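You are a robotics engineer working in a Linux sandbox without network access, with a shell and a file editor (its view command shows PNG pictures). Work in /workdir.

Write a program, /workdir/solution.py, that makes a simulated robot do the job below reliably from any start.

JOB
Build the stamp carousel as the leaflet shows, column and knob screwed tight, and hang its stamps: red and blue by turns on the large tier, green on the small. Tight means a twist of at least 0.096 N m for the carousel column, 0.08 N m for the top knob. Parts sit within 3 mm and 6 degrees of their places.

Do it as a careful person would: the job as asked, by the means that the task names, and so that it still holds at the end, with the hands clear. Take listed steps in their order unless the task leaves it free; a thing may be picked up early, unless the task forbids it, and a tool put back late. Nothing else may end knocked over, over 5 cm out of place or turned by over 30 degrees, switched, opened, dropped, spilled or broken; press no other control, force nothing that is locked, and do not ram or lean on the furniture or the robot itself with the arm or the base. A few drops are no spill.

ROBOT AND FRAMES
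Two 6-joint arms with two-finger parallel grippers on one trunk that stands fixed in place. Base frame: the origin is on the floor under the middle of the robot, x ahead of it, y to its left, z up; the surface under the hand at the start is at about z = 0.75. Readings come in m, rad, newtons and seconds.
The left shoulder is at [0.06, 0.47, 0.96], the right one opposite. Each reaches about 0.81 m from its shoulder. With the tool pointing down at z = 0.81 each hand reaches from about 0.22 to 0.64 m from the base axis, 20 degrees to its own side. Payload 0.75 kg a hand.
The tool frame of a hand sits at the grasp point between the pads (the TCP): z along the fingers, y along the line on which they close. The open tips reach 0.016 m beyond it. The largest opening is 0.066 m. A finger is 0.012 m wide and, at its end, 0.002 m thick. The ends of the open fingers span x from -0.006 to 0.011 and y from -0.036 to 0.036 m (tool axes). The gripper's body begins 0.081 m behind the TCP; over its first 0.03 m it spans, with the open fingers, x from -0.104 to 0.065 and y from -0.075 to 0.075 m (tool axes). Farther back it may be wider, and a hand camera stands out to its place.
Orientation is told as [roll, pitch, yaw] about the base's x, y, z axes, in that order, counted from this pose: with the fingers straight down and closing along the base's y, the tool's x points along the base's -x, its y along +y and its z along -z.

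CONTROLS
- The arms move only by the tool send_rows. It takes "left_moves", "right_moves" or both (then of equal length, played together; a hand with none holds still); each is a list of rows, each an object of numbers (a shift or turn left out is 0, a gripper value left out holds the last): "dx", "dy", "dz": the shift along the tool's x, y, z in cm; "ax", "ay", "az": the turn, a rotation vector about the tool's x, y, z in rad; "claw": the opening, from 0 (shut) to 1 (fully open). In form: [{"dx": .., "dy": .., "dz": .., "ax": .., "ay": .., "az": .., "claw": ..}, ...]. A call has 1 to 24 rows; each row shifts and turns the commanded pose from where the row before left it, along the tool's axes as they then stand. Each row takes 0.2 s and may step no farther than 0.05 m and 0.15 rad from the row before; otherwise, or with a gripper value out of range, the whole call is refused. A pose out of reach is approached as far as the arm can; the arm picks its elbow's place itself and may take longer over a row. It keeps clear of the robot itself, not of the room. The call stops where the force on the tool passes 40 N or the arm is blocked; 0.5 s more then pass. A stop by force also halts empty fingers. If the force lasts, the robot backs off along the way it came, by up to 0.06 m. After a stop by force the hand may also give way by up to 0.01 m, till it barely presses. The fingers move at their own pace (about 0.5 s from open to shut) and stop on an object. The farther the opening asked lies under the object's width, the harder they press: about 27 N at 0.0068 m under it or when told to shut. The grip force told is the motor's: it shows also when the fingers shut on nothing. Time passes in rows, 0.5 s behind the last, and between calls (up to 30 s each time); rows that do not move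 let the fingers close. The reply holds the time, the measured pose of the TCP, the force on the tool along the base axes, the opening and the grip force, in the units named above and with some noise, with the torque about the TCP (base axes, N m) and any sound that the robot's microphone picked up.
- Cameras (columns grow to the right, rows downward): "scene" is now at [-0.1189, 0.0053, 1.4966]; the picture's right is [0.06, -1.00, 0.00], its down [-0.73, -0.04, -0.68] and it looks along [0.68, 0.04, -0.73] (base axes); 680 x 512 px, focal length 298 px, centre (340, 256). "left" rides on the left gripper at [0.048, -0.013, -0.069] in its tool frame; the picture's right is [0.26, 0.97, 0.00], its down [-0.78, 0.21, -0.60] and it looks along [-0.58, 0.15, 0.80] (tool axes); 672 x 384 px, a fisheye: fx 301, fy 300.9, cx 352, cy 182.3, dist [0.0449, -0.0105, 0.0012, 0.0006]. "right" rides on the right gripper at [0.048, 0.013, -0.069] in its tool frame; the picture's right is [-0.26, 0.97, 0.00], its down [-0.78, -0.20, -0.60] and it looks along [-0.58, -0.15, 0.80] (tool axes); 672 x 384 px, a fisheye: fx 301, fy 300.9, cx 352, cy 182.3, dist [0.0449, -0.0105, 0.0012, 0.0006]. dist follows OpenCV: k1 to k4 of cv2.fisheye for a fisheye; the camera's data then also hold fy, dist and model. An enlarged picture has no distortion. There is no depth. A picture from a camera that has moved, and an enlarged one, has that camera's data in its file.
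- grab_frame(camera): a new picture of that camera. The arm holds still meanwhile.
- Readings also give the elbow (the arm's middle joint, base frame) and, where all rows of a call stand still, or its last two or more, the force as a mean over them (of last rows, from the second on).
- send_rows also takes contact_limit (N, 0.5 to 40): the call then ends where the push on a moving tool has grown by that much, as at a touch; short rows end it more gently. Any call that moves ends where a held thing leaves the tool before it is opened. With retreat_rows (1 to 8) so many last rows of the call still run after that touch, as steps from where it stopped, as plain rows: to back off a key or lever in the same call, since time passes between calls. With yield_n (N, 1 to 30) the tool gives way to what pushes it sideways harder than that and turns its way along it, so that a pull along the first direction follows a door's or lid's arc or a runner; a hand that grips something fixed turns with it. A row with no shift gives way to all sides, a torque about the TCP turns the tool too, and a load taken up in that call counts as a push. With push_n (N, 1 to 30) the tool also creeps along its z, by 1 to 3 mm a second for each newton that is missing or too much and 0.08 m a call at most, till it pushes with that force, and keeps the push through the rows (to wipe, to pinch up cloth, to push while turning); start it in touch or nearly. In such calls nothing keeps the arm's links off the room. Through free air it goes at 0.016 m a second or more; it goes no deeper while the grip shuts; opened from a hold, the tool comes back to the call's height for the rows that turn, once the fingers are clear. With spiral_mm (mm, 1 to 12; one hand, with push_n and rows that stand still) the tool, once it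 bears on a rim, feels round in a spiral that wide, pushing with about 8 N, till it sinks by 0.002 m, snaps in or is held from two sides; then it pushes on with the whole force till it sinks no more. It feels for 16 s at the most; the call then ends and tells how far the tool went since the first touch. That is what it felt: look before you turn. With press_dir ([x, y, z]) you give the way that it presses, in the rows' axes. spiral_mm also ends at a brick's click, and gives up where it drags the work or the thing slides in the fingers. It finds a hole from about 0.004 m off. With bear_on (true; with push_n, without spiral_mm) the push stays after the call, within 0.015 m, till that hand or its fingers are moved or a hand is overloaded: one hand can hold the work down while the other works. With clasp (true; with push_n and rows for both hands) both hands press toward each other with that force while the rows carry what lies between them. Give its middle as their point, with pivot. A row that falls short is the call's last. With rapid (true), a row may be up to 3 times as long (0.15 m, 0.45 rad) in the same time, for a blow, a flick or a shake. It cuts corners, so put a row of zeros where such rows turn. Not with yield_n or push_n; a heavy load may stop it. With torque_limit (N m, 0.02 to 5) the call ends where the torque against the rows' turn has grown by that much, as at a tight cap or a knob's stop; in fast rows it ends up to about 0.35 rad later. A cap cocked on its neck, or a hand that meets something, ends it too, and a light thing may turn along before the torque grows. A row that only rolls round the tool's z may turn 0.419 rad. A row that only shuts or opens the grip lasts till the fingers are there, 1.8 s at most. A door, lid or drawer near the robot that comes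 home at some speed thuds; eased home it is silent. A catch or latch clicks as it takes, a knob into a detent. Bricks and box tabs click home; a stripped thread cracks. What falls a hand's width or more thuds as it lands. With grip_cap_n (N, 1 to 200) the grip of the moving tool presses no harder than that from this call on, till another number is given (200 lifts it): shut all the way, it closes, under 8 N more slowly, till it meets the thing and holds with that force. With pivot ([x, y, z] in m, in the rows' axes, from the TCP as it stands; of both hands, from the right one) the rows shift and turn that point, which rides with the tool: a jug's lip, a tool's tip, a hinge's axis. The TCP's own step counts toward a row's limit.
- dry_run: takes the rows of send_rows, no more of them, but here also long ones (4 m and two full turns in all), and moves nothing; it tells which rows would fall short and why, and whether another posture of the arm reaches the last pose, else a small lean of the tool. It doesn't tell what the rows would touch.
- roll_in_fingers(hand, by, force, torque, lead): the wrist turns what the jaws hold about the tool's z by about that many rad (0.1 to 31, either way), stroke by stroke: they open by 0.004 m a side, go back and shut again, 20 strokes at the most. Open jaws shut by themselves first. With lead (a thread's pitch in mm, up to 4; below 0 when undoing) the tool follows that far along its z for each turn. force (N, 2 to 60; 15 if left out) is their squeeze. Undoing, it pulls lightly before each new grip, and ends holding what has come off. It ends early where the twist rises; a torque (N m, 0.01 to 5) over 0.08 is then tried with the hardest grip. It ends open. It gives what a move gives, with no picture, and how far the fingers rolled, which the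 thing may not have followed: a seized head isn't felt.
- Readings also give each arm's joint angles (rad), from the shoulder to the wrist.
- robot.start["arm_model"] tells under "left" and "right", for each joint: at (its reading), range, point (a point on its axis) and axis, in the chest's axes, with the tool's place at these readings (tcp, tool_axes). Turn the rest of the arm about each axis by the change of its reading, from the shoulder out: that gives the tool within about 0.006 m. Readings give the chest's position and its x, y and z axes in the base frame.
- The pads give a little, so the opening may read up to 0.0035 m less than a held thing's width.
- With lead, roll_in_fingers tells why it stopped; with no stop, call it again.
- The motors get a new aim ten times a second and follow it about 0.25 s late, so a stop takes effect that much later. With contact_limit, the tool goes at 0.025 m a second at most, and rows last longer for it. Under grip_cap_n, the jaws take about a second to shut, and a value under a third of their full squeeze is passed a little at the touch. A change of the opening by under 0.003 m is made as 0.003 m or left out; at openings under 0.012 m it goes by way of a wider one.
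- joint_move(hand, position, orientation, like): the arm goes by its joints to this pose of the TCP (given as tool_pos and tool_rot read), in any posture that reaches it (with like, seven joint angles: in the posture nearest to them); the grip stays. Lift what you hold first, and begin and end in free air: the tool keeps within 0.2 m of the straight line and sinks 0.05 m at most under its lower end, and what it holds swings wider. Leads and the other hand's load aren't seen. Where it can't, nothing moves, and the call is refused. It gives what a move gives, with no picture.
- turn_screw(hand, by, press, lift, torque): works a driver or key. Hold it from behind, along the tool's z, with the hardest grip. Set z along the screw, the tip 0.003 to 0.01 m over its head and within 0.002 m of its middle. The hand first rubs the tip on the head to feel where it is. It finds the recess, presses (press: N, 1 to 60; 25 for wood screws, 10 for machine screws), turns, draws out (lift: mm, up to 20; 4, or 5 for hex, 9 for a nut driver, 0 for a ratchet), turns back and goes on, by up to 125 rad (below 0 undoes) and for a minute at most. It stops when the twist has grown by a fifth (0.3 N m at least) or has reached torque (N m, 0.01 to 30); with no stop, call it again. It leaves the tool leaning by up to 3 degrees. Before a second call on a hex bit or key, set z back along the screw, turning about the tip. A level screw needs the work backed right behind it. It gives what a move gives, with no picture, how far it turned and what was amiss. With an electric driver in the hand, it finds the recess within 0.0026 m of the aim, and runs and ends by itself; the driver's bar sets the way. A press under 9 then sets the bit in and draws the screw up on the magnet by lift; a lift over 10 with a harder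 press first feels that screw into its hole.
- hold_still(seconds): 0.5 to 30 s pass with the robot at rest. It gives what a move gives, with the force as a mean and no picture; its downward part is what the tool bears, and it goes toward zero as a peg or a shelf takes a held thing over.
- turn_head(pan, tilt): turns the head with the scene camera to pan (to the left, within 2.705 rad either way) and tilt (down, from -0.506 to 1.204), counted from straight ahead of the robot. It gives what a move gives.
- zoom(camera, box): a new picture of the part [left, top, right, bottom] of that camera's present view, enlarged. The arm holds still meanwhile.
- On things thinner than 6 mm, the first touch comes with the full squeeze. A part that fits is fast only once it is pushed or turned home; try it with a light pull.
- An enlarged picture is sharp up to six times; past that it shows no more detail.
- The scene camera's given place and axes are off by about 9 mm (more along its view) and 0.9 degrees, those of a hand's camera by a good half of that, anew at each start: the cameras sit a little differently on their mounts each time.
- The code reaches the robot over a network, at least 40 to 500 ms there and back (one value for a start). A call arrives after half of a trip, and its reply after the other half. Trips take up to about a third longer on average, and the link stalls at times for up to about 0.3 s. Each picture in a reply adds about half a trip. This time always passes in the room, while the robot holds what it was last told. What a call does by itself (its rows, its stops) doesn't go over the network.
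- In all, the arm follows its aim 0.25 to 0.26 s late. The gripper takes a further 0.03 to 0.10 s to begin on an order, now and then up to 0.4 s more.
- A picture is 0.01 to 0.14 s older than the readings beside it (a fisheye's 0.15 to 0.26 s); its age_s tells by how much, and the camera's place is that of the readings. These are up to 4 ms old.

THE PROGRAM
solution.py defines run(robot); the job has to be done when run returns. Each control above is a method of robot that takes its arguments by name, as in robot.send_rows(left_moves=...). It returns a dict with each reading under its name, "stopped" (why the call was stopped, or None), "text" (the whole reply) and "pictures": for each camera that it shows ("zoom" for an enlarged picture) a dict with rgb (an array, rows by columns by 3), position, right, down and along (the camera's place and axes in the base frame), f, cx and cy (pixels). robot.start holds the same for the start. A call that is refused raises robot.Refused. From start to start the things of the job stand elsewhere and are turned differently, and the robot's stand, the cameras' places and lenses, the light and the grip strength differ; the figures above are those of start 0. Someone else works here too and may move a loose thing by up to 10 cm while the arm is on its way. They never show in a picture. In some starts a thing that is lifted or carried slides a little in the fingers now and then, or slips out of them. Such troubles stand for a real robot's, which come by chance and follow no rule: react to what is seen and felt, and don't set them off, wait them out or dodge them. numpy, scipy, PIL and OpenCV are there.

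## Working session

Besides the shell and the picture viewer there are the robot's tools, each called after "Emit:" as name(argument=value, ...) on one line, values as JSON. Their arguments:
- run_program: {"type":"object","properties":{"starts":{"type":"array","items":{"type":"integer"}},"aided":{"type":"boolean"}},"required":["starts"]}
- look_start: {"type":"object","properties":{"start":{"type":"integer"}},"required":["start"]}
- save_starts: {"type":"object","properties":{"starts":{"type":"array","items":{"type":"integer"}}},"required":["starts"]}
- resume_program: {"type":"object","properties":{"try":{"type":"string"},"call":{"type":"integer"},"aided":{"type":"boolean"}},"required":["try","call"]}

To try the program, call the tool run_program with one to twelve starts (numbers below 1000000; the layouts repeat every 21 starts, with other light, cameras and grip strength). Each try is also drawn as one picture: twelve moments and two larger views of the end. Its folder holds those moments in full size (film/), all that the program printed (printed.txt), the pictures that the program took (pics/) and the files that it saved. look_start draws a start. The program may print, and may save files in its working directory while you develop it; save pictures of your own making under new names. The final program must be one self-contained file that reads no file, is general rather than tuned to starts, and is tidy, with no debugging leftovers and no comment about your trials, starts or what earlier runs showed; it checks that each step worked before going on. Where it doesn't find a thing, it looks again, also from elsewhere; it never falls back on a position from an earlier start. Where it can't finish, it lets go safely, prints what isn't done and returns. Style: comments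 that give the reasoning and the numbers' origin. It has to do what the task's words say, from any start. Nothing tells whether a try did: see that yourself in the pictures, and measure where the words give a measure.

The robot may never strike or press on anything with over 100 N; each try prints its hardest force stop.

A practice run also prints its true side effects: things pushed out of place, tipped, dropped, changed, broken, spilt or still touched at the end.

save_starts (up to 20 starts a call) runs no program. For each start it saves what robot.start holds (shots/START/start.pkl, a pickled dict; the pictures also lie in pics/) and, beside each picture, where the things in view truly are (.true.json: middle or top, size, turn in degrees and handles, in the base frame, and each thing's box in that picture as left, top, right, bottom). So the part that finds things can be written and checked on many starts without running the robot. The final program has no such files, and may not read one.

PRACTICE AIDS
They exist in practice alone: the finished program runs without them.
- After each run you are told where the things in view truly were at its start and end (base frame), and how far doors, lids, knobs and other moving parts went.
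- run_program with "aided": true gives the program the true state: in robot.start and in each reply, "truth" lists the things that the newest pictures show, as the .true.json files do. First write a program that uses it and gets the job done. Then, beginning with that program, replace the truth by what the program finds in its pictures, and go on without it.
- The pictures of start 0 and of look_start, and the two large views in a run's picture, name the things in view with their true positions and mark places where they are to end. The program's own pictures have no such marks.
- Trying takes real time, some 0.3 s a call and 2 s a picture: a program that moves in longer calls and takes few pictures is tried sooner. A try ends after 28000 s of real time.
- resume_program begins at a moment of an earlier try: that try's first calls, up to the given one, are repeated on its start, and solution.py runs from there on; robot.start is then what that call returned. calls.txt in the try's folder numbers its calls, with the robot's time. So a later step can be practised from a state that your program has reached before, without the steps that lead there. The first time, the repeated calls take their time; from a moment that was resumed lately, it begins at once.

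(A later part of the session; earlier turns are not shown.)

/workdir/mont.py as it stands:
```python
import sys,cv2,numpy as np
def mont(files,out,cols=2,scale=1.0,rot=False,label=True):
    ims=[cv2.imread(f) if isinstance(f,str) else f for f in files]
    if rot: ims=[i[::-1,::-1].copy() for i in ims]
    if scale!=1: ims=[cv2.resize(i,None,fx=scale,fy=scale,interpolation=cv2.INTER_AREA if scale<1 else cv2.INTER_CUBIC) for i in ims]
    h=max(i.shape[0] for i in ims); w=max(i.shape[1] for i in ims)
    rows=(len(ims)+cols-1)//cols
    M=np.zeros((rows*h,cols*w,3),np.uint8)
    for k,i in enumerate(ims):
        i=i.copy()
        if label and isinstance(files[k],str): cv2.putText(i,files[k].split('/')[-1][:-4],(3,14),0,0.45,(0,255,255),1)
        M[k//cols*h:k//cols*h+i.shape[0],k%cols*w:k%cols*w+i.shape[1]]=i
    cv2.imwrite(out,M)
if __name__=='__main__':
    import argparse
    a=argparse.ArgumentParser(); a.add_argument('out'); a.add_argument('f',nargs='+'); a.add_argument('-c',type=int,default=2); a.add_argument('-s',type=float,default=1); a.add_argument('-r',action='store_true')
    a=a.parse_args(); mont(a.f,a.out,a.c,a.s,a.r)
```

```bash
cd /workdir; cat src/p3_kinematics.py src/p4_vision.py src/p5_parts.py
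```

```text
# --------------------------------------------------------------------------------------
# An arm's kinematics. Its six angles are counted here as: waist about the vertical, upper
# arm from the vertical, elbow bend, forearm roll, wrist pitch, hand roll.
# --------------------------------------------------------------------------------------
def about(axis, angle):
    """Rotations about y (1) or z (2) for an array of angles."""
    R = np.zeros(np.shape(angle) + (3, 3))
    i, j = (axis + 1) % 3, (axis + 2) % 3
    R[..., axis, axis] = 1
    R[..., i, i] = R[..., j, j] = np.cos(angle)
    R[..., j, i], R[..., i, j] = np.sin(angle), -np.sin(angle)
    return R


class Chain:
    """Lengths and limits come from the robot's own model; poses are in the base frame."""

    def __init__(self, model, chest):
        joints = [i for i, axis in enumerate(model["axis"]) if any(axis)]
        points = np.array(model["point"])[joints] + chest
        tool = pose(np.array(model["tool_axes"]).T, np.array(model["tcp"]) + chest)
        self.shoulder = points[1]
        self.lengths = norm(np.diff([points[1], points[2], points[4], tool[:3, 3]], axis=0))
        now = self.angles(tool)
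        sense = np.sign((self.links(now)[2] * np.array(model["axis"])[joints]).sum(1))
        travel = np.array(model["range"])[joints] - np.array(model["at"])[joints, None]
        self.limits = np.sort(now[:, None] + sense[:, None] * travel).T

    def links(self, q):
        """The tool's axes, the places of elbow, wrist and TCP, and the joints' axes."""
        q = np.moveaxis(q, -1, 0)
        waist = about(2, q[0])
        upper = waist @ about(1, q[1])
        fore = upper @ about(1, q[2]) @ about(2, q[3])
        hand = fore @ about(1, q[4]) @ about(2, q[5])
        ways = np.stack([upper[..., 2], fore[..., 2], hand[..., 2]], axis=-2)
        axes = np.stack([waist[..., 2], waist[..., 1], waist[..., 1],
                         fore[..., 2], fore[..., 1], hand[..., 2]], axis=-2)
        return hand, self.shoulder + np.cumsum(ways * self.lengths[:, None], axis=-2), axes

    def tool(self, q):
        hand, points, _ = self.links(q)
        return pose(hand, points[..., 2, :])

    def angles(self, T):
        """Elbow up and wrist pitched forward; not a number where the wrist is out of reach."""
        upper, fore, hand = self.lengths
        x, y, z = np.moveaxis(T[..., :3, 3] - hand * T[..., :3, 2] - self.shoulder, -1, 0)
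        cos = (x * x + y * y + z * z - upper ** 2 - fore ** 2) / (2 * upper * fore)
        bend = np.arccos(np.where(np.abs(cos) < 1, cos, np.nan))
        waist = np.arctan2(y, x)
        tip = (np.arctan2(np.hypot(x, y), z)
               - np.arctan2(fore * np.sin(bend), upper + fore * np.cos(bend)))
        W = np.swapaxes(about(2, waist) @ about(1, tip + bend), -1, -2) @ T[..., :3, :3]
        return np.stack([waist, tip, bend, np.arctan2(W[..., 1, 2], W[..., 0, 2]),
                         np.arccos(np.clip(W[..., 2, 2], -1, 1)),
                         np.arctan2(W[..., 2, 1], -W[..., 2, 0])], axis=-1)


class ArmModel:
    """Where hand and camera truly are in the world for given readings.

    The readings are off mainly because each joint's zero is. That, the place of the shoulder,
    the camera's seat on the hand and the give of shoulder and elbow under the arm's weight are
    fitted to pictures of the board and of the fingers."""

    # What each is expected to be off by, from the robot's data: 2 to 6 degrees at the hand,
    # 9 mm and 0.9 degrees for the scene camera that placed the board, half that for this one.
    EXPECTED = np.r_[[0.035] * 6, [0.012] * 3, [0.016] * 3, [0.006] * 3, [0.008] * 3, [0.015] * 2]
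    TIPS = np.array([2.5, 0, 16]) * MM

    def __init__(self, chain, base, mount):
        self.chain, self.base, self.told_mount = chain, base, mount
        self.errors = np.zeros(len(self.EXPECTED))
        self.sightings, self.tips_seen = [], []

    def _offsets(self, q, errors):
        forearm = self.chain.lengths[1] * np.sin(q[..., 1] + q[..., 2])
        whole = forearm + self.chain.lengths[0] * np.sin(q[..., 1])
        give = np.zeros_like(q)
        give[..., 1], give[..., 2] = whole * errors[18], forearm * errors[19]
        return errors[:6] + give

    def _stand(self, errors):
        return self.base @ moved(np.eye(4), errors[6:12], self.chain.shoulder)

    def mount(self, errors=None):
        return moved(self.told_mount, (self.errors if errors is None else errors)[12:18])

    def tool(self, q, errors=None):
        errors = self.errors if errors is None else errors
        return self._stand(errors) @ self.chain.tool(q + self._offsets(q, errors))

    def camera(self, q, errors=None):
        return self.tool(q, errors) @ self.mount(errors)

    def joints(self, q):
        """The places of elbow, wrist and TCP."""
        points = self.chain.links(q + self._offsets(q, self.errors))[1]
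        return apply(self._stand(self.errors), points)

    def angles(self, T):
        """The readings at which the tool truly is at T."""
        true = self.chain.angles(inv(self._stand(self.errors)) @ T)
        return true - self._offsets(true - self.errors[:6], self.errors)

    def ease(self, q):
        """How far these readings are from a joint's end, a straight elbow or a straight wrist
        (rad); below zero, the arm can't be steered there."""
        low, high = self.chain.limits
        low = np.maximum(low + 0.08, [-np.pi, -np.pi, 0.2, -2.0, 0.3, -np.pi])
        high = np.minimum(high - 0.06, [np.pi, np.pi, np.pi, 2.0, np.pi, np.pi])
        return np.nan_to_num(np.minimum(q - low, high - q).min(-1), nan=-1)

    def _misses(self, scaled):
        errors = scaled * self.EXPECTED
        misses = [weight @ twist_between(self.camera(q, errors), seen)
                  for q, seen, weight in self.sightings]
        tips = apply(inv(self.mount(errors)), self.TIPS) - np.median(self.tips_seen, axis=0)
        return np.concatenate(misses + [tips / (0.4 * MM), scaled])

    def fit(self):
        """Refits the errors, and tells by how many deviations each sighting is missed."""
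        scaled = self.errors / self.EXPECTED
        for scale in (20, 3):
            scaled = least_squares(self._misses, scaled, loss="soft_l1", f_scale=scale).x
        self.errors = scaled * self.EXPECTED
        return norm(self._misses(scaled)[:6 * len(self.sightings)].reshape(-1, 6)) / np.sqrt(6)


# --------------------------------------------------------------------------------------
# Vision. Nothing is told by brightness alone, for the light varies: a shape's outline is
# laid on the picture's edges, first by trying many poses, then by least squares.
# --------------------------------------------------------------------------------------
OPPONENT = np.array([[0.33, 0.34, 0.33], [1, -1, 0], [0.5, 0.5, -1]], np.float32)
FAINT = 0.025           # an edge's step in log brightness per pixel that counts half
Fit = namedtuple("Fit", "pose score seen information")


def told_camera(picture):
    """The camera's pose as the robot tells it, in the base frame."""
    axes = np.array([picture["right"], picture["down"], picture["along"]]).T
    return pose(Rotation.from_matrix(axes).as_matrix(), picture["position"])


class View:
    """A picture and the pose of its camera (x right, y down, z along)."""

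    def __init__(self, picture, camera):
        self.camera, self.rgb = camera, np.asarray(picture["rgb"])
        self.focal = np.array([picture["f"], picture.get("fy", picture["f"])])
        self.centre = np.array([picture["cx"], picture["cy"]]) - 0.5
        self.bend = picture["dist"] if picture.get("model") == "fisheye" else None
        self.size = np.array(self.rgb.shape[1::-1])
        self.covered = np.zeros(self.rgb.shape[:2], np.uint8)
        self.screen = Rods([])                  # known things that hide what is behind them
        self._tones, self._grain = {}, {}

    @property
    def eye(self):
        return self.camera[:3, 3]

    def pixels(self, points):
        local = (points - self.eye) @ self.camera[:3, :3]
        if self.bend is None:
            scale = 1 / np.maximum(local[..., 2], 1e-3)
        else:
            out = np.hypot(local[..., 0], local[..., 1]) + 1e-12
            angle = np.arctan2(out, local[..., 2])
            scale = angle * np.polyval([*self.bend[::-1], 1], angle ** 2) / out
        return local[..., :2] * scale[..., None] * self.focal + self.centre

    def pixel_size(self, point):
        return norm(point - self.eye) / self.focal[0]

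    def _cells(self, pixels):
        cells = np.clip(pixels + 0.5, 0, self.size - 1).astype(int)
        return cells[..., 1], cells[..., 0]

    def frames(self, pixels):
        """Whether these pixels lie in the picture and not on something that covers it."""
        inside = ((pixels > 3) & (pixels < self.size - 4)).all(-1)
        return inside & (self.covered[self._cells(pixels)] == 0)

    def sees(self, points):
        return self.frames(self.pixels(points)) & ~self.screen.hides(points, self.eye, 0.3 * MM)

    def colour(self, points):
        """Red against green and yellow against blue where these points appear."""
        return self.tones(2)[self._cells(self.pixels(points))][..., 1:]

    def cover(self, bodies, margin):
        """Leaves out what convex bodies, each given by its corners, fill in the picture."""
        mask = np.zeros_like(self.covered)
        for corners in np.clip(self.pixels(bodies), -20000, 20000).round().astype(np.int32):
            cv2.fillConvexPoly(mask, cv2.convexHull(corners), 1)
        self.covered |= cv2.dilate(mask, np.ones((2 * margin + 1,) * 2))

    def discount(self, shape, T):
        """Leaves out the edges of a known thing, so that they can't pass for another's."""
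        mask = np.zeros_like(self.covered)
        mask[self._cells(self.trace(shape, T, 1)[1])] = 1
        self.covered |= cv2.dilate(mask, np.ones((5, 5)))

    def tones(self, scale):
        """Log brightness, red against green and yellow against blue, blurred to a scale."""
        if scale not in self._tones:
            sharp = np.log(self.rgb.astype(np.float32) + 40) @ OPPONENT.T
            self._tones[scale] = cv2.GaussianBlur(sharp, (0, 0), 0.9 * scale)
        return self._tones[scale]

    def support(self, pixels, normals, scale):
        """From 0 to 1: how clearly an edge with that normal passes through each pixel."""
        if scale not in self._grain:
            gx, gy = (cv2.Sobel(self.tones(scale), -1, *way) * scale / 8 for way in ((1, 0), (0, 1)))
            xx, yy, xy = (gx * gx).sum(2), (gy * gy).sum(2), (gx * gy).sum(2)
            total = xx + yy + FAINT ** 2
            self._grain[scale] = (xx - yy) / total, 2 * xy / total
        cells = self._cells(pixels)
        straight, slant = (part[cells] for part in self._grain[scale])
        nx, ny = normals.T
        return np.maximum(straight * (nx * nx - ny * ny) + slant * 2 * nx * ny, 0)

    def edges(self, pixels, normals, scale, reach):
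        """All edges within reach along each normal: their offsets and their weights."""
        offsets = np.arange(-reach - 1, reach + 1.01, 0.5) * scale
        profile = 0
        for aside in np.array([-1.5, 0, 1.5]) * scale:
            grid = (pixels + aside * normals[:, ::-1] * [1, -1])[:, None]
            grid = (grid + offsets[:, None] * normals[:, None]).astype(np.float32)
            profile = profile + cv2.remap(self.tones(scale), grid, None, cv2.INTER_CUBIC,
                                          borderMode=cv2.BORDER_REPLICATE) / 3
        slope = norm(profile[:, 2:] - profile[:, :-2])
        before, here, after = slope[:, :-2], slope[:, 1:-1], slope[:, 2:]
        peak = np.where((here > before) & (here >= after), here, 0)
        between = 0.25 * scale * (before - after) / np.minimum(before - 2 * here + after, -1e-9)
        return offsets[2:-2] + between * (peak > 0), peak ** 2 / (peak ** 2 + FAINT ** 2)

    def trace(self, shape, T, spacing):
        """The outline of a shape at T: its points, their pixels and its normals there."""
        step = spacing * self.pixel_size(apply(T, shape.height / 2 * EZ))
        edges = carry(T, shape.outline(apply(inv(T), self.eye), step))
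        pixels = self.pixels(edges[:, :3])
        ways = unit(self.pixels(edges[:, :3] + 1e-5 * edges[:, 3:]) - pixels)
        return edges[:, :3], pixels, ways[:, ::-1] * [1, -1]


def scan(shape, T, view, twists, grain, pivot=None):
    """The edge support of a shape at each of many twists away from T, which are about grain
    apart. The outline is worked out once, so the twists have to be moderate."""
    scale = 2 ** int(np.clip(np.round(np.log2(0.6 * grain / view.pixel_size(T[:3, 3]))), 0, 3))
    points, _, normals = view.trace(shape, T, 3 * scale)
    every = len(points) // 200 + 1
    points, normals = points[::every], normals[::every]
    if twists[:, 3:].any():
        pivot = T[:3, 3] if pivot is None else pivot
        points = (points - pivot) @ turn(-twists[:, 3:]) + pivot
    pixels = view.pixels(points + twists[:, None, :3])
    seen = view.frames(pixels)
    # What is out of sight neither helps nor harms, as long as half is in sight.
    enough = np.maximum(seen.sum(1), len(normals) / 2 + 1)
    return (view.support(pixels, normals, scale) * seen).sum(1) / enough


def peaks(scores, places, apart, count):
    """The indices of the best scores whose places differ by more than apart."""
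    scores, found = scores.copy(), []
    while len(found) < count and scores.max() > 0:
        found.append(scores.argmax())
        scores[norm(places - places[found[-1]]) <= apart] = 0
    return found


def align(shape, T, views, freedom, slack, pivot=None):
    """Fits a shape's pose to the edges in the views, starting within slack (m) of the truth.
    Every point may take any edge near it, and the tolerance shrinks step by step, so that
    clutter and shadows drop out. The score is the share of the seen outline that met an edge."""
    pivot = apply(T, shape.height / 2 * EZ) if pivot is None else pivot
    x = np.zeros(freedom.shape[1])
    for share in (1, 0.4, 0.15, 0):
        twist = freedom @ x
        now = moved(T, twist, pivot)
        slopes, offsets, weights, reaches, whole = [], [], [], [], []
        for view in views:
            reach = max(share * slack / view.pixel_size(now[:3, 3]), 2.0)
            scale = 2 ** int(np.clip(np.ceil(np.log2(reach / 8)), 0, 3))
            points, pixels, normals = view.trace(shape, now, 3 * scale)
            seen = np.flatnonzero(view.sees(points))
            every = len(seen) // 700 + 1
            seen = seen[::every]
            whole.append(len(points) / every)
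            if len(seen):
                points, pixels, normals = points[seen], pixels[seen], normals[seen]
                nudged = view.pixels(points[:, None] + 1e-5 * np.eye(3)) - pixels[:, None]
                pull = (nudged * normals[:, None]).sum(-1) / 1e-5
                slopes.append(np.c_[pull, np.cross(points - pivot - twist[:3], pull)] @ freedom)
                offset, weight = view.edges(pixels, normals, scale, 8)
                offsets.append(offset)
                weights.append(weight * (np.abs(offset) < reach + 1))
                reaches.append(np.full(len(seen), reach))
        if not slopes:
            return Fit(T, 0.0, 0.0, None)
        slopes, offsets, weights, reaches = map(np.concatenate, (slopes, offsets, weights, reaches))
        rows, change = np.arange(len(slopes)), np.zeros_like(x)
        for narrowing in np.geomspace(0.7, 0.2, 7):
            width = np.maximum(narrowing * reaches, 0.6)
            miss = offsets - (slopes @ change)[:, None]
            trust = weights / (1 + (miss / width[:, None]) ** 2) ** 2
            best = trust.argmax(1)
            # Neighbouring points err alike, so four of them count as one measurement.
            weighted = slopes.T * trust[rows, best] / (4 * width ** 2)
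            information = weighted @ slopes + np.eye(len(x))
            change = np.linalg.solve(information, weighted @ offsets[rows, best] - x)
        x = x + change
    met = (weights / (1 + (miss / 1.2) ** 4)).max(1)
    return Fit(moved(T, freedom @ x, pivot), met.mean(), len(met) / max(whole), information)


def grid(*axes):
    """All twists that combine one entry of each axis; an axis is (twist, step, steps a side)."""
    twists = np.zeros((1, 6))
    for way, step, count in axes:
        ticks = np.arange(-count, count + 1)[:, None] * step * np.asarray(way)
        twists = (twists[:, None] + ticks).reshape(-1, 6)
    return twists


SHIFT_X, SHIFT_Y, SHIFT_Z, TURN_X, TURN_Y, TURN_Z = np.eye(6)


# --------------------------------------------------------------------------------------
# The loose parts, and how to find them on the board or on the table round it.
# --------------------------------------------------------------------------------------
BOARD_BOX = np.array([(-125, -345, -12), (156, 345, 0)]) * MM
# The squares that are searched: the board and the table before and beside it.
CELLS = np.array([(x, y, 0) for x in range(-125, 176, 60) for y in range(-530, 431, 60)
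                  if x < 150 or abs(y) > 340]) * MM
RESTING = spread([EX * 4 * MM, EY * 4 * MM], [EZ * 0.15])


def ground(points):
    """The height of the board or table under these points."""
    low, high = BOARD_BOX
    on_board = ((points[..., :2] > low[:2]) & (points[..., :2] < high[:2])).all(-1)
    return np.where(on_board, 0.0, low[2])


class Kind:
    """A sort of part. It is gripped at the height grip, where it is width wide. On its side,
    its middle lies at the height lying, and its top end droops by an angle."""

    def __init__(self, name, shape, grip, width, lying=None, droop=0.0, hue=None, twin_ends=False):
        self.name, self.shape, self.hue, self.twin_ends = name, shape, hue, twin_ends
        self.grip, self.width = grip * MM, width * MM
        self.middle = shape.height / 2 * EZ
        self.rests = [np.eye(4)]
        if lying:
            self.rests.append(pose(turn(EY * (np.pi / 2 + droop)), lying * MM * EZ)
                              @ pose(t=-self.middle))

    def trials(self, rest):
        """How finely to try its place, and the turns about the vertical to try it at."""
        upright = rest[2, 2] > 0.9
        period = self.shape.period if upright else np.pi * (1 if self.twin_ends else 2)
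        arm = max(self.shape.radius, 0 if upright else self.shape.height / 2)
        grain = (5 if arm > 0.05 else 2.5) * MM
        return grain, np.linspace(0, period, int(period * arm / grain / 1.6) + 1, endpoint=False)

    def painted(self, view, points):
        """Whether the view shows this kind's colour at these points, within 32 degrees of hue."""
        if self.hue is None:
            return np.ones(len(points), bool)
        colour = view.colour(points)
        return colour @ heading(self.hue)[:2] > np.maximum(0.85 * norm(colour), 0.2)


def stamp_kind(name, hue):
    return Kind(name + " stamp", STAMP, 54, 21.2, lying=11.7, droop=0.04, hue=np.radians(hue))


KINDS = {kind.name: kind for kind in (
    Kind("large tier", LARGE_TIER, 12, 24),
    Kind("small tier", SMALL_TIER, 11, 24),
    Kind("column", COLUMN, 100, 8, lying=8, droop=0.067),
    stamp_kind("red", 25), stamp_kind("blue", 245), stamp_kind("green", 165),
    Kind("knob", KNOB, 14, 29, lying=14.5),
    Kind("bush", BUSH, 5.5, 20, lying=10, twin_ends=True),
    Kind("sleeve", SLEEVE, 30, 16, lying=8, twin_ends=True))}


def clearest(views, point):
    """The view that has the point nearest its middle."""
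    return min(views, key=lambda view: np.abs(view.pixels(point) / view.size - 0.5).max())


def search(kind, rest, views, cells, count):
    """Fits of a part that rests in squares of 6 cm round these points, the best first."""
    grain, turns = kind.trials(rest)
    square = grid((SHIFT_X, grain, round(0.03 / grain)), (SHIFT_Y, grain, round(0.03 / grain)))
    scores, poses = [], []
    for middle in cells:
        view = clearest(views, middle)
        square[:, 2] = ground(middle + square[:, :3])
        for angle in turns:
            T = pose(turn(angle * EZ), middle) @ rest
            shifts = square[kind.painted(view, apply(T, kind.grip * EZ) + square[:, :3])]
            if len(shifts):
                support = scan(kind.shape, T, view, shifts, grain)
                for k in peaks(support, shifts[:, :2], 0.012, 2):
                    scores.append(support[k])
                    poses.append(shifted(T, shifts[k, :3]))
    if not scores:
        return []
    places = apply(np.array(poses), kind.middle[None])[:, 0]
    fits = [align(kind.shape, poses[k], [clearest(views, places[k])], RESTING, 1.2 * grain)
            for k in peaks(np.array(scores), places, 0.008, count)]
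    return sorted(fits, key=merit, reverse=True)


def merit(fit):
    """A fit's score, cut down where less than 70 % of the outline was in sight."""
    return fit.score * min(1.0, fit.seen / 0.7)
```

```bash
cd /workdir; cat src/p6_arm.py src/p7_bench.py src/z_dev.py
```

```text
# --------------------------------------------------------------------------------------
# Moving an arm. The joints are soft, so a command a few mm beyond a touch presses with a few
# newtons, and the readings tell whether the hand got there.
# --------------------------------------------------------------------------------------
OPEN = 0.066
FAST, SLOW = 0.032, 0.008       # m a row, in free air and near things
# Friction holds each joint within a band round its command (rad; the shoulder's is per metre of
# reach). Swings that die away leave it in the middle, within about 0.6 mm at the fingertips.
FRICTION = np.array([2.3, 27, 7.5, 3.7, 4, 3]) * 1e-3
SWINGS = (-1, 0.8, -0.6, 0.45, -0.3, 0.15, 0)


class Trouble(Exception):
    """A step that can't be done as things stand."""


def hand_points():
    """Points on the hand behind the fingers (tool frame): rail, housing and two cameras."""
    boxes = [((-26, -76, -115), (26, 76, -81)), ((-30, -40, -160), (30, 40, -115)),
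             ((-112, -24, -155), (-45, 24, -93)), ((26, -32, -115), (68, 32, -64))]
    return np.vstack([box_points(low, high, 17) for low, high in boxes]) * MM


HAND = hand_points()
FINGER_SLICES = np.array([np.interp(-np.array([16, 10, 3, -5, -13, -21, -33, -45, -57, -69]) * MM,
                                    -FINGER[:, 0], column) for column in FINGER.T]).T


def finger_points(gap):
    corners = finger_corners(gap, FINGER_SLICES)
    return np.linspace(corners, np.roll(corners, 1, axis=2), 3, endpoint=False).reshape(-1, 3)


class Arm:
    def __init__(self, robot, name):
        self.robot, self.name = robot, name
        self.side = 1 if name == "left" else -1
        self.chain = Chain(robot.start["arm_model"][name], np.array(robot.start["chest position"]))
        self.take(robot.start)
        self.lens = robot.start["pictures"][name]
        mount = inv(self.chain.tool(self.q)) @ told_camera(self.lens)
        self.model = ArmModel(self.chain, np.eye(4), mount)
        self.aim = self.q                       # the angles that the rows so far add up to
        self.bias = np.zeros(6)                 # what to add to a goal against the arm's sag

    def take(self, reply):
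        self.reply = reply
        axes = Rotation.from_euler("xyz", reply[self.name + "_tool_rot"]).as_matrix() @ TOOL_DOWN
        self.q = self.chain.angles(pose(axes, reply[self.name + "_tool_pos"]))
        self.gap = reply[self.name + "_finger_gap"]

    @property
    def tool(self):
        return self.model.tool(self.q)

    def friction(self, q):
        reach = norm((self.chain.links(q)[1][1] - self.chain.shoulder)[:2])
        return FRICTION * [1, reach + 0.05, 1, 1, 1, 1]

    def anchor(self, T):
        """Goes by the joints to a pose in the base frame, which also makes the command known."""
        rpy = Rotation.from_matrix(T[:3, :3] @ TOOL_DOWN).as_euler("xyz")
        self.take(self.robot.joint_move(hand=self.name, position=T[:3, 3].tolist(),
                                        orientation=rpy.tolist(),
                                        like=list(self.reply[self.name + "_joint angles"])))
        self.aim = self.chain.angles(T)

    def rows(self, aims):
        rows = []
        for aim in aims:
            step = twist_between(self.chain.tool(self.aim), self.chain.tool(aim))
            parts = int(max(norm(step[:3]) / 0.046, norm(step[3:]) / 0.14)) + 1
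            poses = self.chain.tool(np.linspace(self.aim, aim, parts + 1))
            for D in inv(poses[:-1]) @ poses[1:]:
                values = np.r_[100 * D[:3, 3], rotvec(D[:3, :3])].tolist()
                rows.append(dict(zip(("dx", "dy", "dz", "ax", "ay", "az"), values)))
            self.aim = aim
        return rows

    def send(self, rows, **options):
        for first in range(0, len(rows), 24):
            moves = {self.name + "_moves": rows[first:first + 24]}
            self.take(self.robot.send_rows(**moves, **options))
            note("sent", arm=self.name, aim=self.aim, q=self.q, bias=self.bias)  # dev
            if self.reply["stopped"] or "out of reach" in self.reply["text"]:
                self.aim = self.q + self.bias
                return False
        return True

    def timed(self, path, pace):
        """A path of angles as one goal a row, so that the hand goes at that pace."""
        poses = self.chain.tool(path)
        steps = np.maximum(norm(np.diff(poses[:, :3, 3], axis=0)) / pace,
                           norm(np.diff(poses[:, :3, :3], axis=0).reshape(-1, 9)) / (5 * pace))
        clock = np.r_[0, np.cumsum(steps + 1e-6)]
        ticks = np.linspace(0, clock[-1], int(clock[-1]) + 2)[1:]
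        return np.array([np.interp(ticks, clock, angle) for angle in path.T]).T

    def follow(self, *legs, gap=None):
        """Goes along legs of (path, pace). The command leads each moving joint by its friction,
        rests at each corner, and at last falls back so that the joints don't creep on."""
        aims = []
        for path, pace in legs:
            goals = self.timed(path, pace)
            speeds = np.diff(np.vstack([path[:1], goals]), axis=0)
            goals = goals + self.friction(goals[-1]) * np.tanh(speeds / 1e-3) + self.bias
            aims += [*goals, goals[-1]]
        rows = self.rows(aims + [aims[-1], path[-1] + self.bias])
        if gap is not None:
            rows[0]["claw"] = gap / OPEN
        if not self.send(rows):
            raise Trouble(f"the {self.name} arm was stopped on its way")

    def line(self, start, end):
        """The angles along a straight move."""
        twist = twist_between(start, end)
        shares = np.linspace(0, 1, int(max(norm(twist[:3]) / 0.008, norm(twist[3:]) / 0.05)) + 2)
        return self.model.angles(np.array([moved(start, share * twist) for share in shares]))

    def move(self, *poses, pace=SLOW, gap=None):
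        """Straight moves through these poses."""
        paths = [self.line(a, b) for a, b in zip((self.tool, *poses), poses)]
        if min(self.model.ease(path).min() for path in paths) < -0.05:
            raise Trouble(f"the {self.name} arm doesn't reach")
        self.follow(*[(path, pace) for path in paths], gap=gap)

    def miss(self, T):
        """From the fingertips to where they would be at T."""
        return apply(T, ArmModel.TIPS) - apply(self.tool, ArmModel.TIPS)

    def shake(self, T, strength=1.0):
        """Lets the joints swing out round T, so that friction no longer holds them off it."""
        goal = self.model.angles(T)
        swing = strength * (1.1 * self.friction(goal) + 0.007) * np.sign(self.q - goal)
        self.send(self.rows([goal + self.bias + share * swing for share in SWINGS]))
        return goal - self.q

    def settle(self, T, aside=1.0 * MM, upright=1.5 * MM, tries=6):
        """In free air: brings the fingertips that close to T, and learns the sag."""
        for _ in range(tries):
            miss = self.miss(T)
            note("settle", arm=self.name, miss=miss, n=_)  # dev
            if norm(miss[:2]) < aside and abs(miss[2]) < upright:
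                break
            self.bias = self.bias + 0.6 * np.clip(self.shake(T), -0.02, 0.02)

    def grip(self, gap, force=200):
        """Opens the fingers to gap, or with 0 shuts them, no harder than force."""
        self.send([{"claw": gap / OPEN}] + [{"dx": 0.0}] * 2, grip_cap_n=force)

    def look(self, points=None):
        """A view from the hand camera; given points, enlarged to a square round them."""
        if points is None:
            reply = self.robot.grab_frame(camera=self.name)
        else:
            whole = View(self.lens, self.model.camera(self.q))
            reply = self.robot.zoom(camera=self.name, box=zoom_box(whole, points, square=True))
        picture, = reply["pictures"].values()
        self.q = self.chain.angles(told_camera(picture) @ inv(self.model.told_mount))
        view = View(picture, self.model.camera(self.q))
        note("look", arm=self.name, camera=view.camera, tool=self.tool, q=self.q, gap=self.gap)  # dev
        return view

    def mask_fingers(self, view, tool):
        corners = finger_corners(self.gap, FINGER_SLICES)
        slabs = np.concatenate([corners[:, :-1], corners[:, 1:]], axis=2).reshape(-1, 8, 3)
        view.covered[:] = 0
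        view.cover(apply(tool, slabs), 2)


def zoom_box(view, points, square):
    """The box round these points, kept inside the picture."""
    pixels = view.pixels(points)
    low, high = pixels.min(0), pixels.max(0)
    half = np.full(2, (high - low).max() / 2) if square else (high - low) / 2
    half = np.clip(half, 40, view.size.min() / 2 if square else view.size / 2)
    middle = np.clip((low + high) / 2, half, view.size - half)
    return np.r_[middle - half, middle + half].tolist()


# --------------------------------------------------------------------------------------
# The workplace: where the board and the parts are, and how an arm gets past them.
# --------------------------------------------------------------------------------------
PLATFORM = np.array([(-0.5, -0.7, 0.6), (0.18, 0.7, 0.833)])    # the robot's deck, base frame
RAIL = np.array([(148, -345, 0), (156, 345, 15)]) * MM
# Kept clear of: the leaflet, which leans back behind the rail, and the things further back.
BACKDROP = np.array([[(175, -260, -12), (900, 260, 70)], [(188, -260, 70), (900, 260, 150)],
                     [(203, -260, 150), (900, 260, 330)], [(190, -900, -12), (900, -260, 45)],
                     [(290, -900, -12), (900, 900, 450)]]) * MM
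LOOSE = spread(np.eye(3) * 0.015, np.eye(3) * 0.04)
SPECK = np.array([0.3 * MM] * 3 + [0.7e-3] * 3)     # no fit to the board is truly better than this


class Part:
    def __init__(self, kind, T, score):
        self.kind, self.pose, self.score = kind, T, score

    @property
    def middle(self):
        return apply(self.pose, self.kind.middle)

    @property
    def solid(self):
        return self.kind.shape.solid.at(self.pose)


class Bench:
    def __init__(self, robot):
        self.robot = robot
        self.arms = [Arm(robot, "left"), Arm(robot, "right")]
        self.loose, self.fitted = [], []
        self.base = np.eye(4)                   # the robot's base frame in the world
        self.lens = robot.start["pictures"]["scene"]

    # ---- the scene camera

    def scene(self, points=None):
        """A view from the scene camera; given points, enlarged to the box round them."""
        if points is None:
            reply = self.robot.grab_frame(camera="scene")
        else:
            whole = View(self.lens, self.base @ told_camera(self.lens))
            reply = self.robot.zoom(camera="scene", box=zoom_box(whole, points, square=False))
        picture, = reply["pictures"].values()
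        view = View(picture, self.base @ told_camera(picture))
        note("look", arm="scene", camera=view.camera)  # dev
        return view

    def mask_deck(self, view, margin):
        deck = box_points(PLATFORM[0] * [0, 1, 0] + [0, 0, 0.82], PLATFORM[1] + margin * EX, 2)
        view.cover(apply(self.base, deck)[None], 1)

    def overview(self):
        """Three enlarged pictures that cover the searched squares and a standing column."""
        return [self.scene(box_points((-0.16, y - 0.19, -0.012), (0.19, y + 0.19, top), 1))
                for y, top in ((0.28, 0.1), (-0.04, 0.07), (-0.37, 0.06))]

    def find_board(self):
        """Takes the board's frame for the world's."""
        view = self.scene()
        self.mask_deck(view, 0.02)
        guess = pose(t=(0.42, 0.05, 0.762))     # the table's 0.75 and the board's thickness
        twists = grid((SHIFT_X, 0.008, 24), (SHIFT_Y, 0.008, 40), (TURN_Z, 0.04, 6))
        support = np.concatenate([scan(BOARD, guess, view, some, 0.008)
                                  for some in np.array_split(twists, 12)])
        fit = max((align(BOARD, moved(guess, twists[k]), [view], LOOSE, 0.02)
                   for k in peaks(support, twists[:, :2], 0.03, 5)), key=merit)
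        self.base = inv(fit.pose)
        views = self.overview()
        for view in views:
            self.mask_deck(view, 0.02)
        fit = align(BOARD, np.eye(4), views, LOOSE, 0.008)
        note("board", score=fit.score, base=inv(fit.pose) @ self.base)  # dev
        if fit.score < 0.75:
            raise Trouble("the board with the base isn't to be seen")
        self.base = inv(fit.pose) @ self.base
        for view in views:
            view.camera = inv(fit.pose) @ view.camera
        for arm in self.arms:
            arm.model.base = self.base
        return views

    def survey(self, views, wanted):
        """Finds the wanted number of loose parts of each kind in these views. Distinct kinds come
        first and are masked, so that the plain ones aren't seen in them."""
        for view in views:
            self.mask_deck(view, 0)
            view.discount(BOARD, np.eye(4))
            for solid in [BASE.solid] + [part.solid for part in self.fitted]:
                view.cover(solid.corners(24), 1)
        found, doubts = [], {name: [] for name in KINDS}

        def lacking(kind):
            return wanted.get(kind.name, 0) - sum(part.kind is kind for part in found)

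        def accept(kind, fits, least):
            for fit in sorted(fits, key=merit, reverse=True):
                part = Part(kind, fit.pose, merit(fit))
                if lacking(kind) and part.score > least and not any(
                        other.solid.distance(part.middle) < kind.width / 3 for other in found):
                    found.append(part)
                    for view in views:
                        view.cover(part.solid.corners(), 1)

        # True fits score 0.75 to 0.95 and chance ones up to 0.65. Doubtful ones are kept too,
        # for every part is looked at from close by before it is gripped.
        for posture in (0, 1):
            for kind in KINDS.values():
                if lacking(kind) and posture < len(kind.rests):
                    fits = search(kind, kind.rests[posture], views, CELLS, 8 + 2 * lacking(kind))
                    doubts[kind.name] += fits
                    accept(kind, fits, 0.7)
        for kind in KINDS.values():
            accept(kind, doubts[kind.name], 0.55)
        note("survey", parts=[(p.kind.name, p.pose, p.score) for p in found])  # dev
        return found

    # ---- keeping clear

    def obstacles(self, *but):
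        stands = [(*arm.chain.shoulder[:2], 0.8, *arm.chain.shoulder[:2], 1.0, 0.075)
                  for arm in self.arms]
        parts = [part.solid for part in self.loose + self.fitted if part not in but]
        return Rods.join([BASE.solid, Rods(stands).at(self.base)] + parts)

    def room(self, points, obstacles):
        """How far each point is from the things that stand up from the board and the table."""
        gaps = [box_distance(points, box) for box in (RAIL, *BACKDROP)]
        gaps.append(box_distance(apply(inv(self.base), points), PLATFORM))
        gaps.append(obstacles.near(points, 0.06).distance(points))
        return np.min(gaps, axis=0)

    @staticmethod
    def height(points):
        """How far each point is from the board and the table."""
        return np.minimum(box_distance(points, BOARD_BOX), points[..., 2] - BOARD_BOX[0, 2])

    def clearance(self, arm, q, gap, obstacles, load=None):
        """For each set of angles, the least room round the arm and its load (tool frame). Over the
        board and the table, whose height is well known, 2 mm count as much as 10 mm elsewhere."""
        tools, joints = arm.model.tool(q), arm.model.joints(q)
        own = np.vstack([HAND, finger_points(gap)] + ([] if load is None else [load]))
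        links = np.hstack([np.linspace(joints[:, 0], joints[:, 1], 8, axis=1),
                           apply(tools, np.array([(0, 0, -0.17)]))])
        least = []
        for T, link in zip(tools, links):
            points = apply(T, own)
            least.append(min(self.room(points, obstacles).min(), 5 * self.height(points).min(),
                             self.room(link, obstacles).min() - 0.035))
        return np.array(least)

    def travel(self, arm, goal, obstacles, gap=None, load=None, margin=0.012):
        """To a pose in free air: up, across and down, as low as there is room, so that a part
        that slips out has not far to fall."""
        start = arm.tool
        width = arm.gap if gap is None else max(gap, arm.gap)
        ends = self.clearance(arm, arm.model.angles(np.array([start, goal])), width, obstacles, load)
        for rise in np.arange(0, 0.3, 0.025):
            level = min(start[2, 3], goal[2, 3]) + rise
            up, down = (self.raised(arm, T, level) for T in (start, goal))
            across = np.linspace(up[-1], down[-1], int(np.abs(up[-1] - down[-1]).max() / 0.03) + 2)
            legs = [(up, ends[0]), (across, margin), (down[::-1], ends[1])]
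            if all(self.clearance(arm, path, width, obstacles, load).min()
                   > min(margin, room) - 2 * MM for path, room in legs):
                return arm.follow(*[(path, FAST) for path, _ in legs if np.ptp(path, axis=0).any()],
                                  gap=gap)
        raise Trouble(f"the {arm.name} arm finds no way")

    @staticmethod
    def raised(arm, T, level):
        """The angles along a rise from T to a level, as far as the arm reaches."""
        if level <= T[2, 3]:
            return arm.model.angles(T)[None]
        path = arm.line(T, shifted(T, (level - T[2, 3]) * EZ))
        good = np.r_[True, arm.model.ease(path[1:]) > 0]
        return path[np.minimum.accumulate(good)]

    @staticmethod
    def parking(arm):
        """Beside the arm's own shoulder, out of the scene camera's way (base frame)."""
        return pose(tool_axes(arm.side * 0.5, 0), arm.chain.shoulder + (0.17, arm.side * 0.17, 0.12))

    def park(self, arm):
        self.travel(arm, self.base @ self.parking(arm), self.obstacles(), margin=0.025)

    # ---- calibrating an arm

    def viewpoints(self, arm, count):
        """Poses well clear of everything from which the hand camera sees the mat between the
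        fingers, as unlike one another in their joint angles as can be."""
        shoulder = apply(self.base, arm.chain.shoulder)
        places = [np.array([x, arm.side * y, z]) for x in (-0.13, -0.06, 0.01)
                  for y in (-0.06, 0.03, 0.12, 0.21, 0.3) for z in (0.15, 0.21, 0.27)]
        poses = np.array([pose(tool_axes(bearing(place - shoulder) + yaw, lean), place)
                          for place in places for yaw in (-1.3, -0.65, 0, 0.65, 1.3)
                          for lean in (-0.15, 0.2, 0.55)])
        q = arm.model.angles(poses)
        q = q[arm.model.ease(q) > 0.12]
        view = View(arm.lens, arm.model.mount())
        arm.mask_fingers(view, np.eye(4))
        mat = box_points((-0.075, -0.075, 0), (0.075, 0.075, 0), 0.03)
        q = q[view.frames(view.pixels(apply(inv(arm.model.tool(q)), mat))).mean(1) > 0.7]
        q = q[self.clearance(arm, q, OPEN, self.obstacles()) > 0.05]
        chosen = [arm.model.tool(q)[:, 2, 3].argmax()]
        while len(chosen) < count:
            chosen.append(norm((q[:, None] - q[chosen]) * [2, 2, 2, 1, 1, 1]).min(1).argmax())
        return q[chosen]

    @staticmethod
    def sight_fingers(arm, view):
        """Measures where the fingertips are before the hand camera."""
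        fingers = finger_shape(arm.gap)
        freedom = spread(np.eye(3) * 6 * MM)
        twists = grid(*[(way, 2 * MM, 6) for way in (SHIFT_X, SHIFT_Y, SHIFT_Z)])
        support = scan(fingers, arm.tool, view, twists, 2 * MM)
        fit = max((align(fingers, moved(arm.tool, twists[k]), [view], freedom, 2 * MM)
                   for k in peaks(support, twists, 4 * MM, 4)), key=merit)
        show("fingers", view, fingers, fit)  # dev
        if fit.score > 0.6:
            arm.model.tips_seen.append(apply(inv(view.camera) @ fit.pose, ArmModel.TIPS))
        return fit.pose

    def sight_board(self, arm):
        """Measures the hand camera's pose by the board's edges and refits the arm's model."""
        view = arm.look()
        arm.mask_fingers(view, self.sight_fingers(arm, view))
        starts = [np.zeros(6)]
        if len(arm.model.sightings) < 4:        # until then it may be off by 7 degrees
            twists = grid(*[(way, 0.016, 8) for way in (TURN_X, TURN_Y, TURN_Z)])
            support = scan(BOARD, np.eye(4), view, twists, 0.016 * norm(view.eye), view.eye)
            starts += list(twists[peaks(support, twists, 0.035, 4)])
        fit = max((align(BOARD, moved(np.eye(4), twist, view.eye), [view], LOOSE,
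                         0.05 * norm(view.eye), view.eye) for twist in starts),
                  key=lambda fit: fit.score * np.sqrt(fit.seen))
        show("board", view, BOARD, fit)  # dev
        if fit.score > 0.6 and arm.model.tips_seen:
            doubt = LOOSE @ inv(fit.information) @ LOOSE.T + np.diag(SPECK ** 2)
            arm.model.sightings.append((arm.q, inv(fit.pose) @ view.camera,
                                        inv(np.linalg.cholesky(doubt))))
            return arm.model.fit()
        return np.zeros(0)

    def calibrate(self, arm):
        agreeing = 0
        for q in self.viewpoints(arm, 16):
            if self.clearance(arm, q[None], OPEN, self.obstacles())[0] > 0.03:
                self.travel(arm, arm.model.tool(q), self.obstacles(), margin=0.04)
                misses = self.sight_board(arm)
                agreeing = max(agreeing, (misses < 2.5).sum())
                note("calibration", arm=arm.name, misses=misses, errors=arm.model.errors)  # dev
            if agreeing >= 9:
                return self.park(arm)
        raise Trouble(f"the {arm.name} hand camera doesn't make out the board")


# ---- development hooks (left out of the final program)
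import pickle, time, traceback, os
LOG = []; COUNT = dict(call=0, pic=0, t=0.0, show=0); T0 = time.time()
def note(tag, **kw):
    LOG.append(dict(tag=tag, call=COUNT['call'], pic=COUNT['pic'], t=COUNT['t'], real=time.time() - T0, **pickle.loads(pickle.dumps(kw))))
def show(tag, view, shape, fit, size=360):
    P, uv, _ = view.trace(shape, fit.pose, 3); uv = uv[view.sees(P)]
    note('fit', what=tag, pose=fit.pose, score=fit.score, seen=fit.seen, camera=view.camera, n=COUNT['show'])
    if not len(uv): uv = np.array([[0, 0], view.size])
    c = (uv.min(0) + uv.max(0)) / 2; s = size / ((uv.max(0) - uv.min(0)).max() * 1.25 + 20)
    M = np.array([[s, 0, size / 2 - s * c[0]], [0, s, size / 2 - s * c[1]]])
    im = cv2.warpAffine((255 * (view.rgb[:, :, ::-1] / 255.) ** 0.7).astype(np.uint8), M, (size, size), flags=cv2.INTER_CUBIC)
    for p in uv @ M[:, :2].T + M[:, 2]: cv2.circle(im, (int(round(p[0])), int(round(p[1]))), 1, (255, 0, 255), -1)
    cv2.putText(im, f"{COUNT['show']} c{COUNT['call']} {tag} {fit.score:.2f} {fit.seen:.2f}", (3, 14), 0, 0.45, (0, 255, 255))
    SHOWN.append(cv2.imencode('.jpg', im, [1, 85])[1]); COUNT['show'] += 1
SHOWN = []
class Logged:
    def __init__(s, robot): s._r = robot; s.start = robot.start; s.Refused = robot.Refused
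    def __getattr__(s, name):
        def call(**kw):
            r = getattr(s._r, name)(**kw); COUNT['call'] += 1; COUNT['pic'] += len(r.get('pictures') or {}); COUNT['t'] = r.get('t', COUNT['t'])
            note('call', name=name, kw=kw, reply={k: (v if k != 'pictures' else {c: {a: b for a, b in p.items() if a != 'rgb'} for c, p in v.items()}) for k, v in r.items()})
            return r
        return call
def logged(main):
    def run(robot):
        try: main(Logged(robot))
        except Exception: tb = traceback.format_exc(); note('crash', text=tb); print(tb[-700:])
        finally:
            start = {k: (v if k != 'pictures' else {c: {a: b for a, b in p.items() if a != 'rgb'} for c, p in v.items()}) for k, v in robot.start.items()}
            pickle.dump(dict(log=LOG, shown=SHOWN, start=start), open('log.pkl', 'wb'))
    return run
```

```bash
cd /workdir; cat dev/lib.py dev/x5.py; cat show_truth.py; python3 show_truth.py 0; ls pics start0/pics shots | head -80
```

```text
import sys,os,pickle,glob,json,time
os.environ.setdefault('OMP_NUM_THREADS','1'); os.environ.setdefault('OPENBLAS_NUM_THREADS','1')
sys.path.insert(0,'/workdir/dev'); sys.path.insert(0,'/workdir')
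_SRC="".join(open(f).read() for f in sorted(glob.glob("/workdir/src/p*.py")))+open("/workdir/src/z_dev.py").read(); open("/tmp/all.py","w").write(_SRC); exec(compile(_SRC,"/tmp/all.py","exec"))
from ds import load_run
from mont import mont
np.set_printoptions(precision=2,suppress=True,linewidth=220)
def canvas(v,scale=1): return cv2.resize((255*(v.rgb[:,:,::-1]/255.)**0.7).astype(np.uint8),None,fx=scale,fy=scale,interpolation=cv2.INTER_CUBIC)
def paint(im,v,shape,T,scale=1,col=(255,0,255),spacing=3,text=None):
    P,uv,_=v.trace(shape,T,spacing); uv=uv[v.sees(P)]
    for p in (uv+.5)*scale-.5: cv2.circle(im,(int(round(p[0])),int(round(p[1]))),int(scale>1),col,-1)
    if text and len(uv): cv2.putText(im,text,(int(uv[:,0].max()*scale),int(uv[:,1].min()*scale)+8),0,0.4,col)
    return im
def crop(v,shape,T,size=400,pad=15,col=(255,0,255),text=None):
    P,uv,_=v.trace(shape,T,3); ok=v.sees(P); c=(uv.min(0)+uv.max(0))/2; w=(uv.max(0)-uv.min(0)).max()+2*pad; s=size/w
    M=np.array([[s,0,size/2-s*c[0]],[0,s,size/2-s*c[1]]]); im=cv2.warpAffine(canvas(v),M,(size,size),flags=cv2.INTER_CUBIC)
    for p in uv[ok]@M[:,:2].T+M[:,2]: cv2.circle(im,(int(round(p[0])),int(round(p[1]))),1 if size>300 else 0,col,-1)
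    if text: cv2.putText(im,text,(3,14),0,0.45,(0,255,255))
    return im
def load(d):
    d=d if '/' in d else 'runs/'+d
    L=pickle.load(open(d+'/log.pkl','rb')); L['dir']=d; return L
def tagged(L,tag): return [l for l in L['log'] if l['tag']==tag]
def shown(L,idx,out='/tmp/a.png',cols=4,scale=1): mont([cv2.imdecode(L['shown'][i],1) for i in idx],out,cols,scale)
def picfiles(L): return sorted([f for f in glob.glob(L['dir']+'/pics/*.png') if not os.path.basename(f).startswith('000_')],key=lambda f:int(os.path.basename(f).split('_')[0]))
def view_of(L,call,camera=None):
    """the View of the picture taken by that call (1-based), with the camera pose that the program used"""
    c=[l for l in L['log'] if l['tag']=='call' and l['call']==call][0]; p=dict(list(c['reply']['pictures'].values())[0]); p['rgb']=cv2.imread(picfiles(L)[c['pic']-1])[:,:,::-1].copy()
    return View(p,camera if camera is not None else [l for l in tagged(L,'look') if l['call']==call][0]['camera'])
ALL={'large tier':1,'small tier':1,'column':1,'red stamp':4,'blue stamp':4,'green stamp':4,'knob':1,'bush':2,'sleeve':1}
def run(robot):
    b=Bench(robot)
    for arm in b.arms[::-1]: arm.anchor(b.parking(arm))
    b.loose=b.survey(b.find_board(),ALL)
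    for arm in b.arms:
        b.calibrate(arm)
        note('model',arm=arm.name,sightings=arm.model.sightings,tips=arm.model.tips_seen,errors=arm.model.errors,mount=arm.model.told_mount)
    arm=b.arms[0]; rng=np.random.default_rng(0)
    for k in range(10):
        p=np.array([rng.uniform(-.1,.05),rng.uniform(0,.25),rng.uniform(.1,.15)]); T=pose(tool_axes(-0.7,0.25),p)
        b.travel(arm,T,b.obstacles()); arm.settle(T); T=shifted(T,[0.003,0,-0.02]); arm.move(T); arm.settle(T)
import json,sys,glob
for s in map(int,sys.argv[1:]):
    seen={}
    for cam in ['scene','left','right']:
        d=json.load(open(f'shots/{s}/pics/000_{cam}.true.json'))
        for k,v in d.items():
            if isinstance(v,list):
                for x in v: seen[(x['name'],tuple(x.get('centre',x.get('top',[]))))]=x
    print('--',s,len(seen))
    print('; '.join(f"{k[0].replace(' round stamp','')} {k[1][0]:.3f},{k[1][1]:.3f},{x['foot_top_z'][0]:.3f}"+(f" T{x['tilt']}" if x['tilt'] else '')+(f" y{x['yaw']:.0f}" if 'tier' in k[0] else '') for k,x in sorted(seen.items())))
-- 0 16
blue 0.361,0.005,0.762; blue 0.395,-0.181,0.762; blue 0.406,-0.124,0.762; blue 0.511,-0.067,0.762; brass bush 0.319,0.189,0.762; brass bush 0.390,0.265,0.762; green 0.343,-0.108,0.762; green 0.475,0.008,0.762; green 0.501,-0.255,0.742 T92; large tier 0.401,0.400,0.762 y-68; red 0.343,-0.050,0.762; red 0.351,-0.253,0.750; red 0.409,-0.050,0.762; red 0.455,-0.097,0.762; small tier 0.511,0.288,0.762 y-45; spacer sleeve 0.540,0.400,0.762
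pics:

shots:
0
1
10
11
12
13
14
15
16
17
18
19
2
3
4
5
6
7
8
9

start0/pics:
000_left.json
000_left.png
000_right.json
000_right.png
000_scene.json
000_scene.png
```

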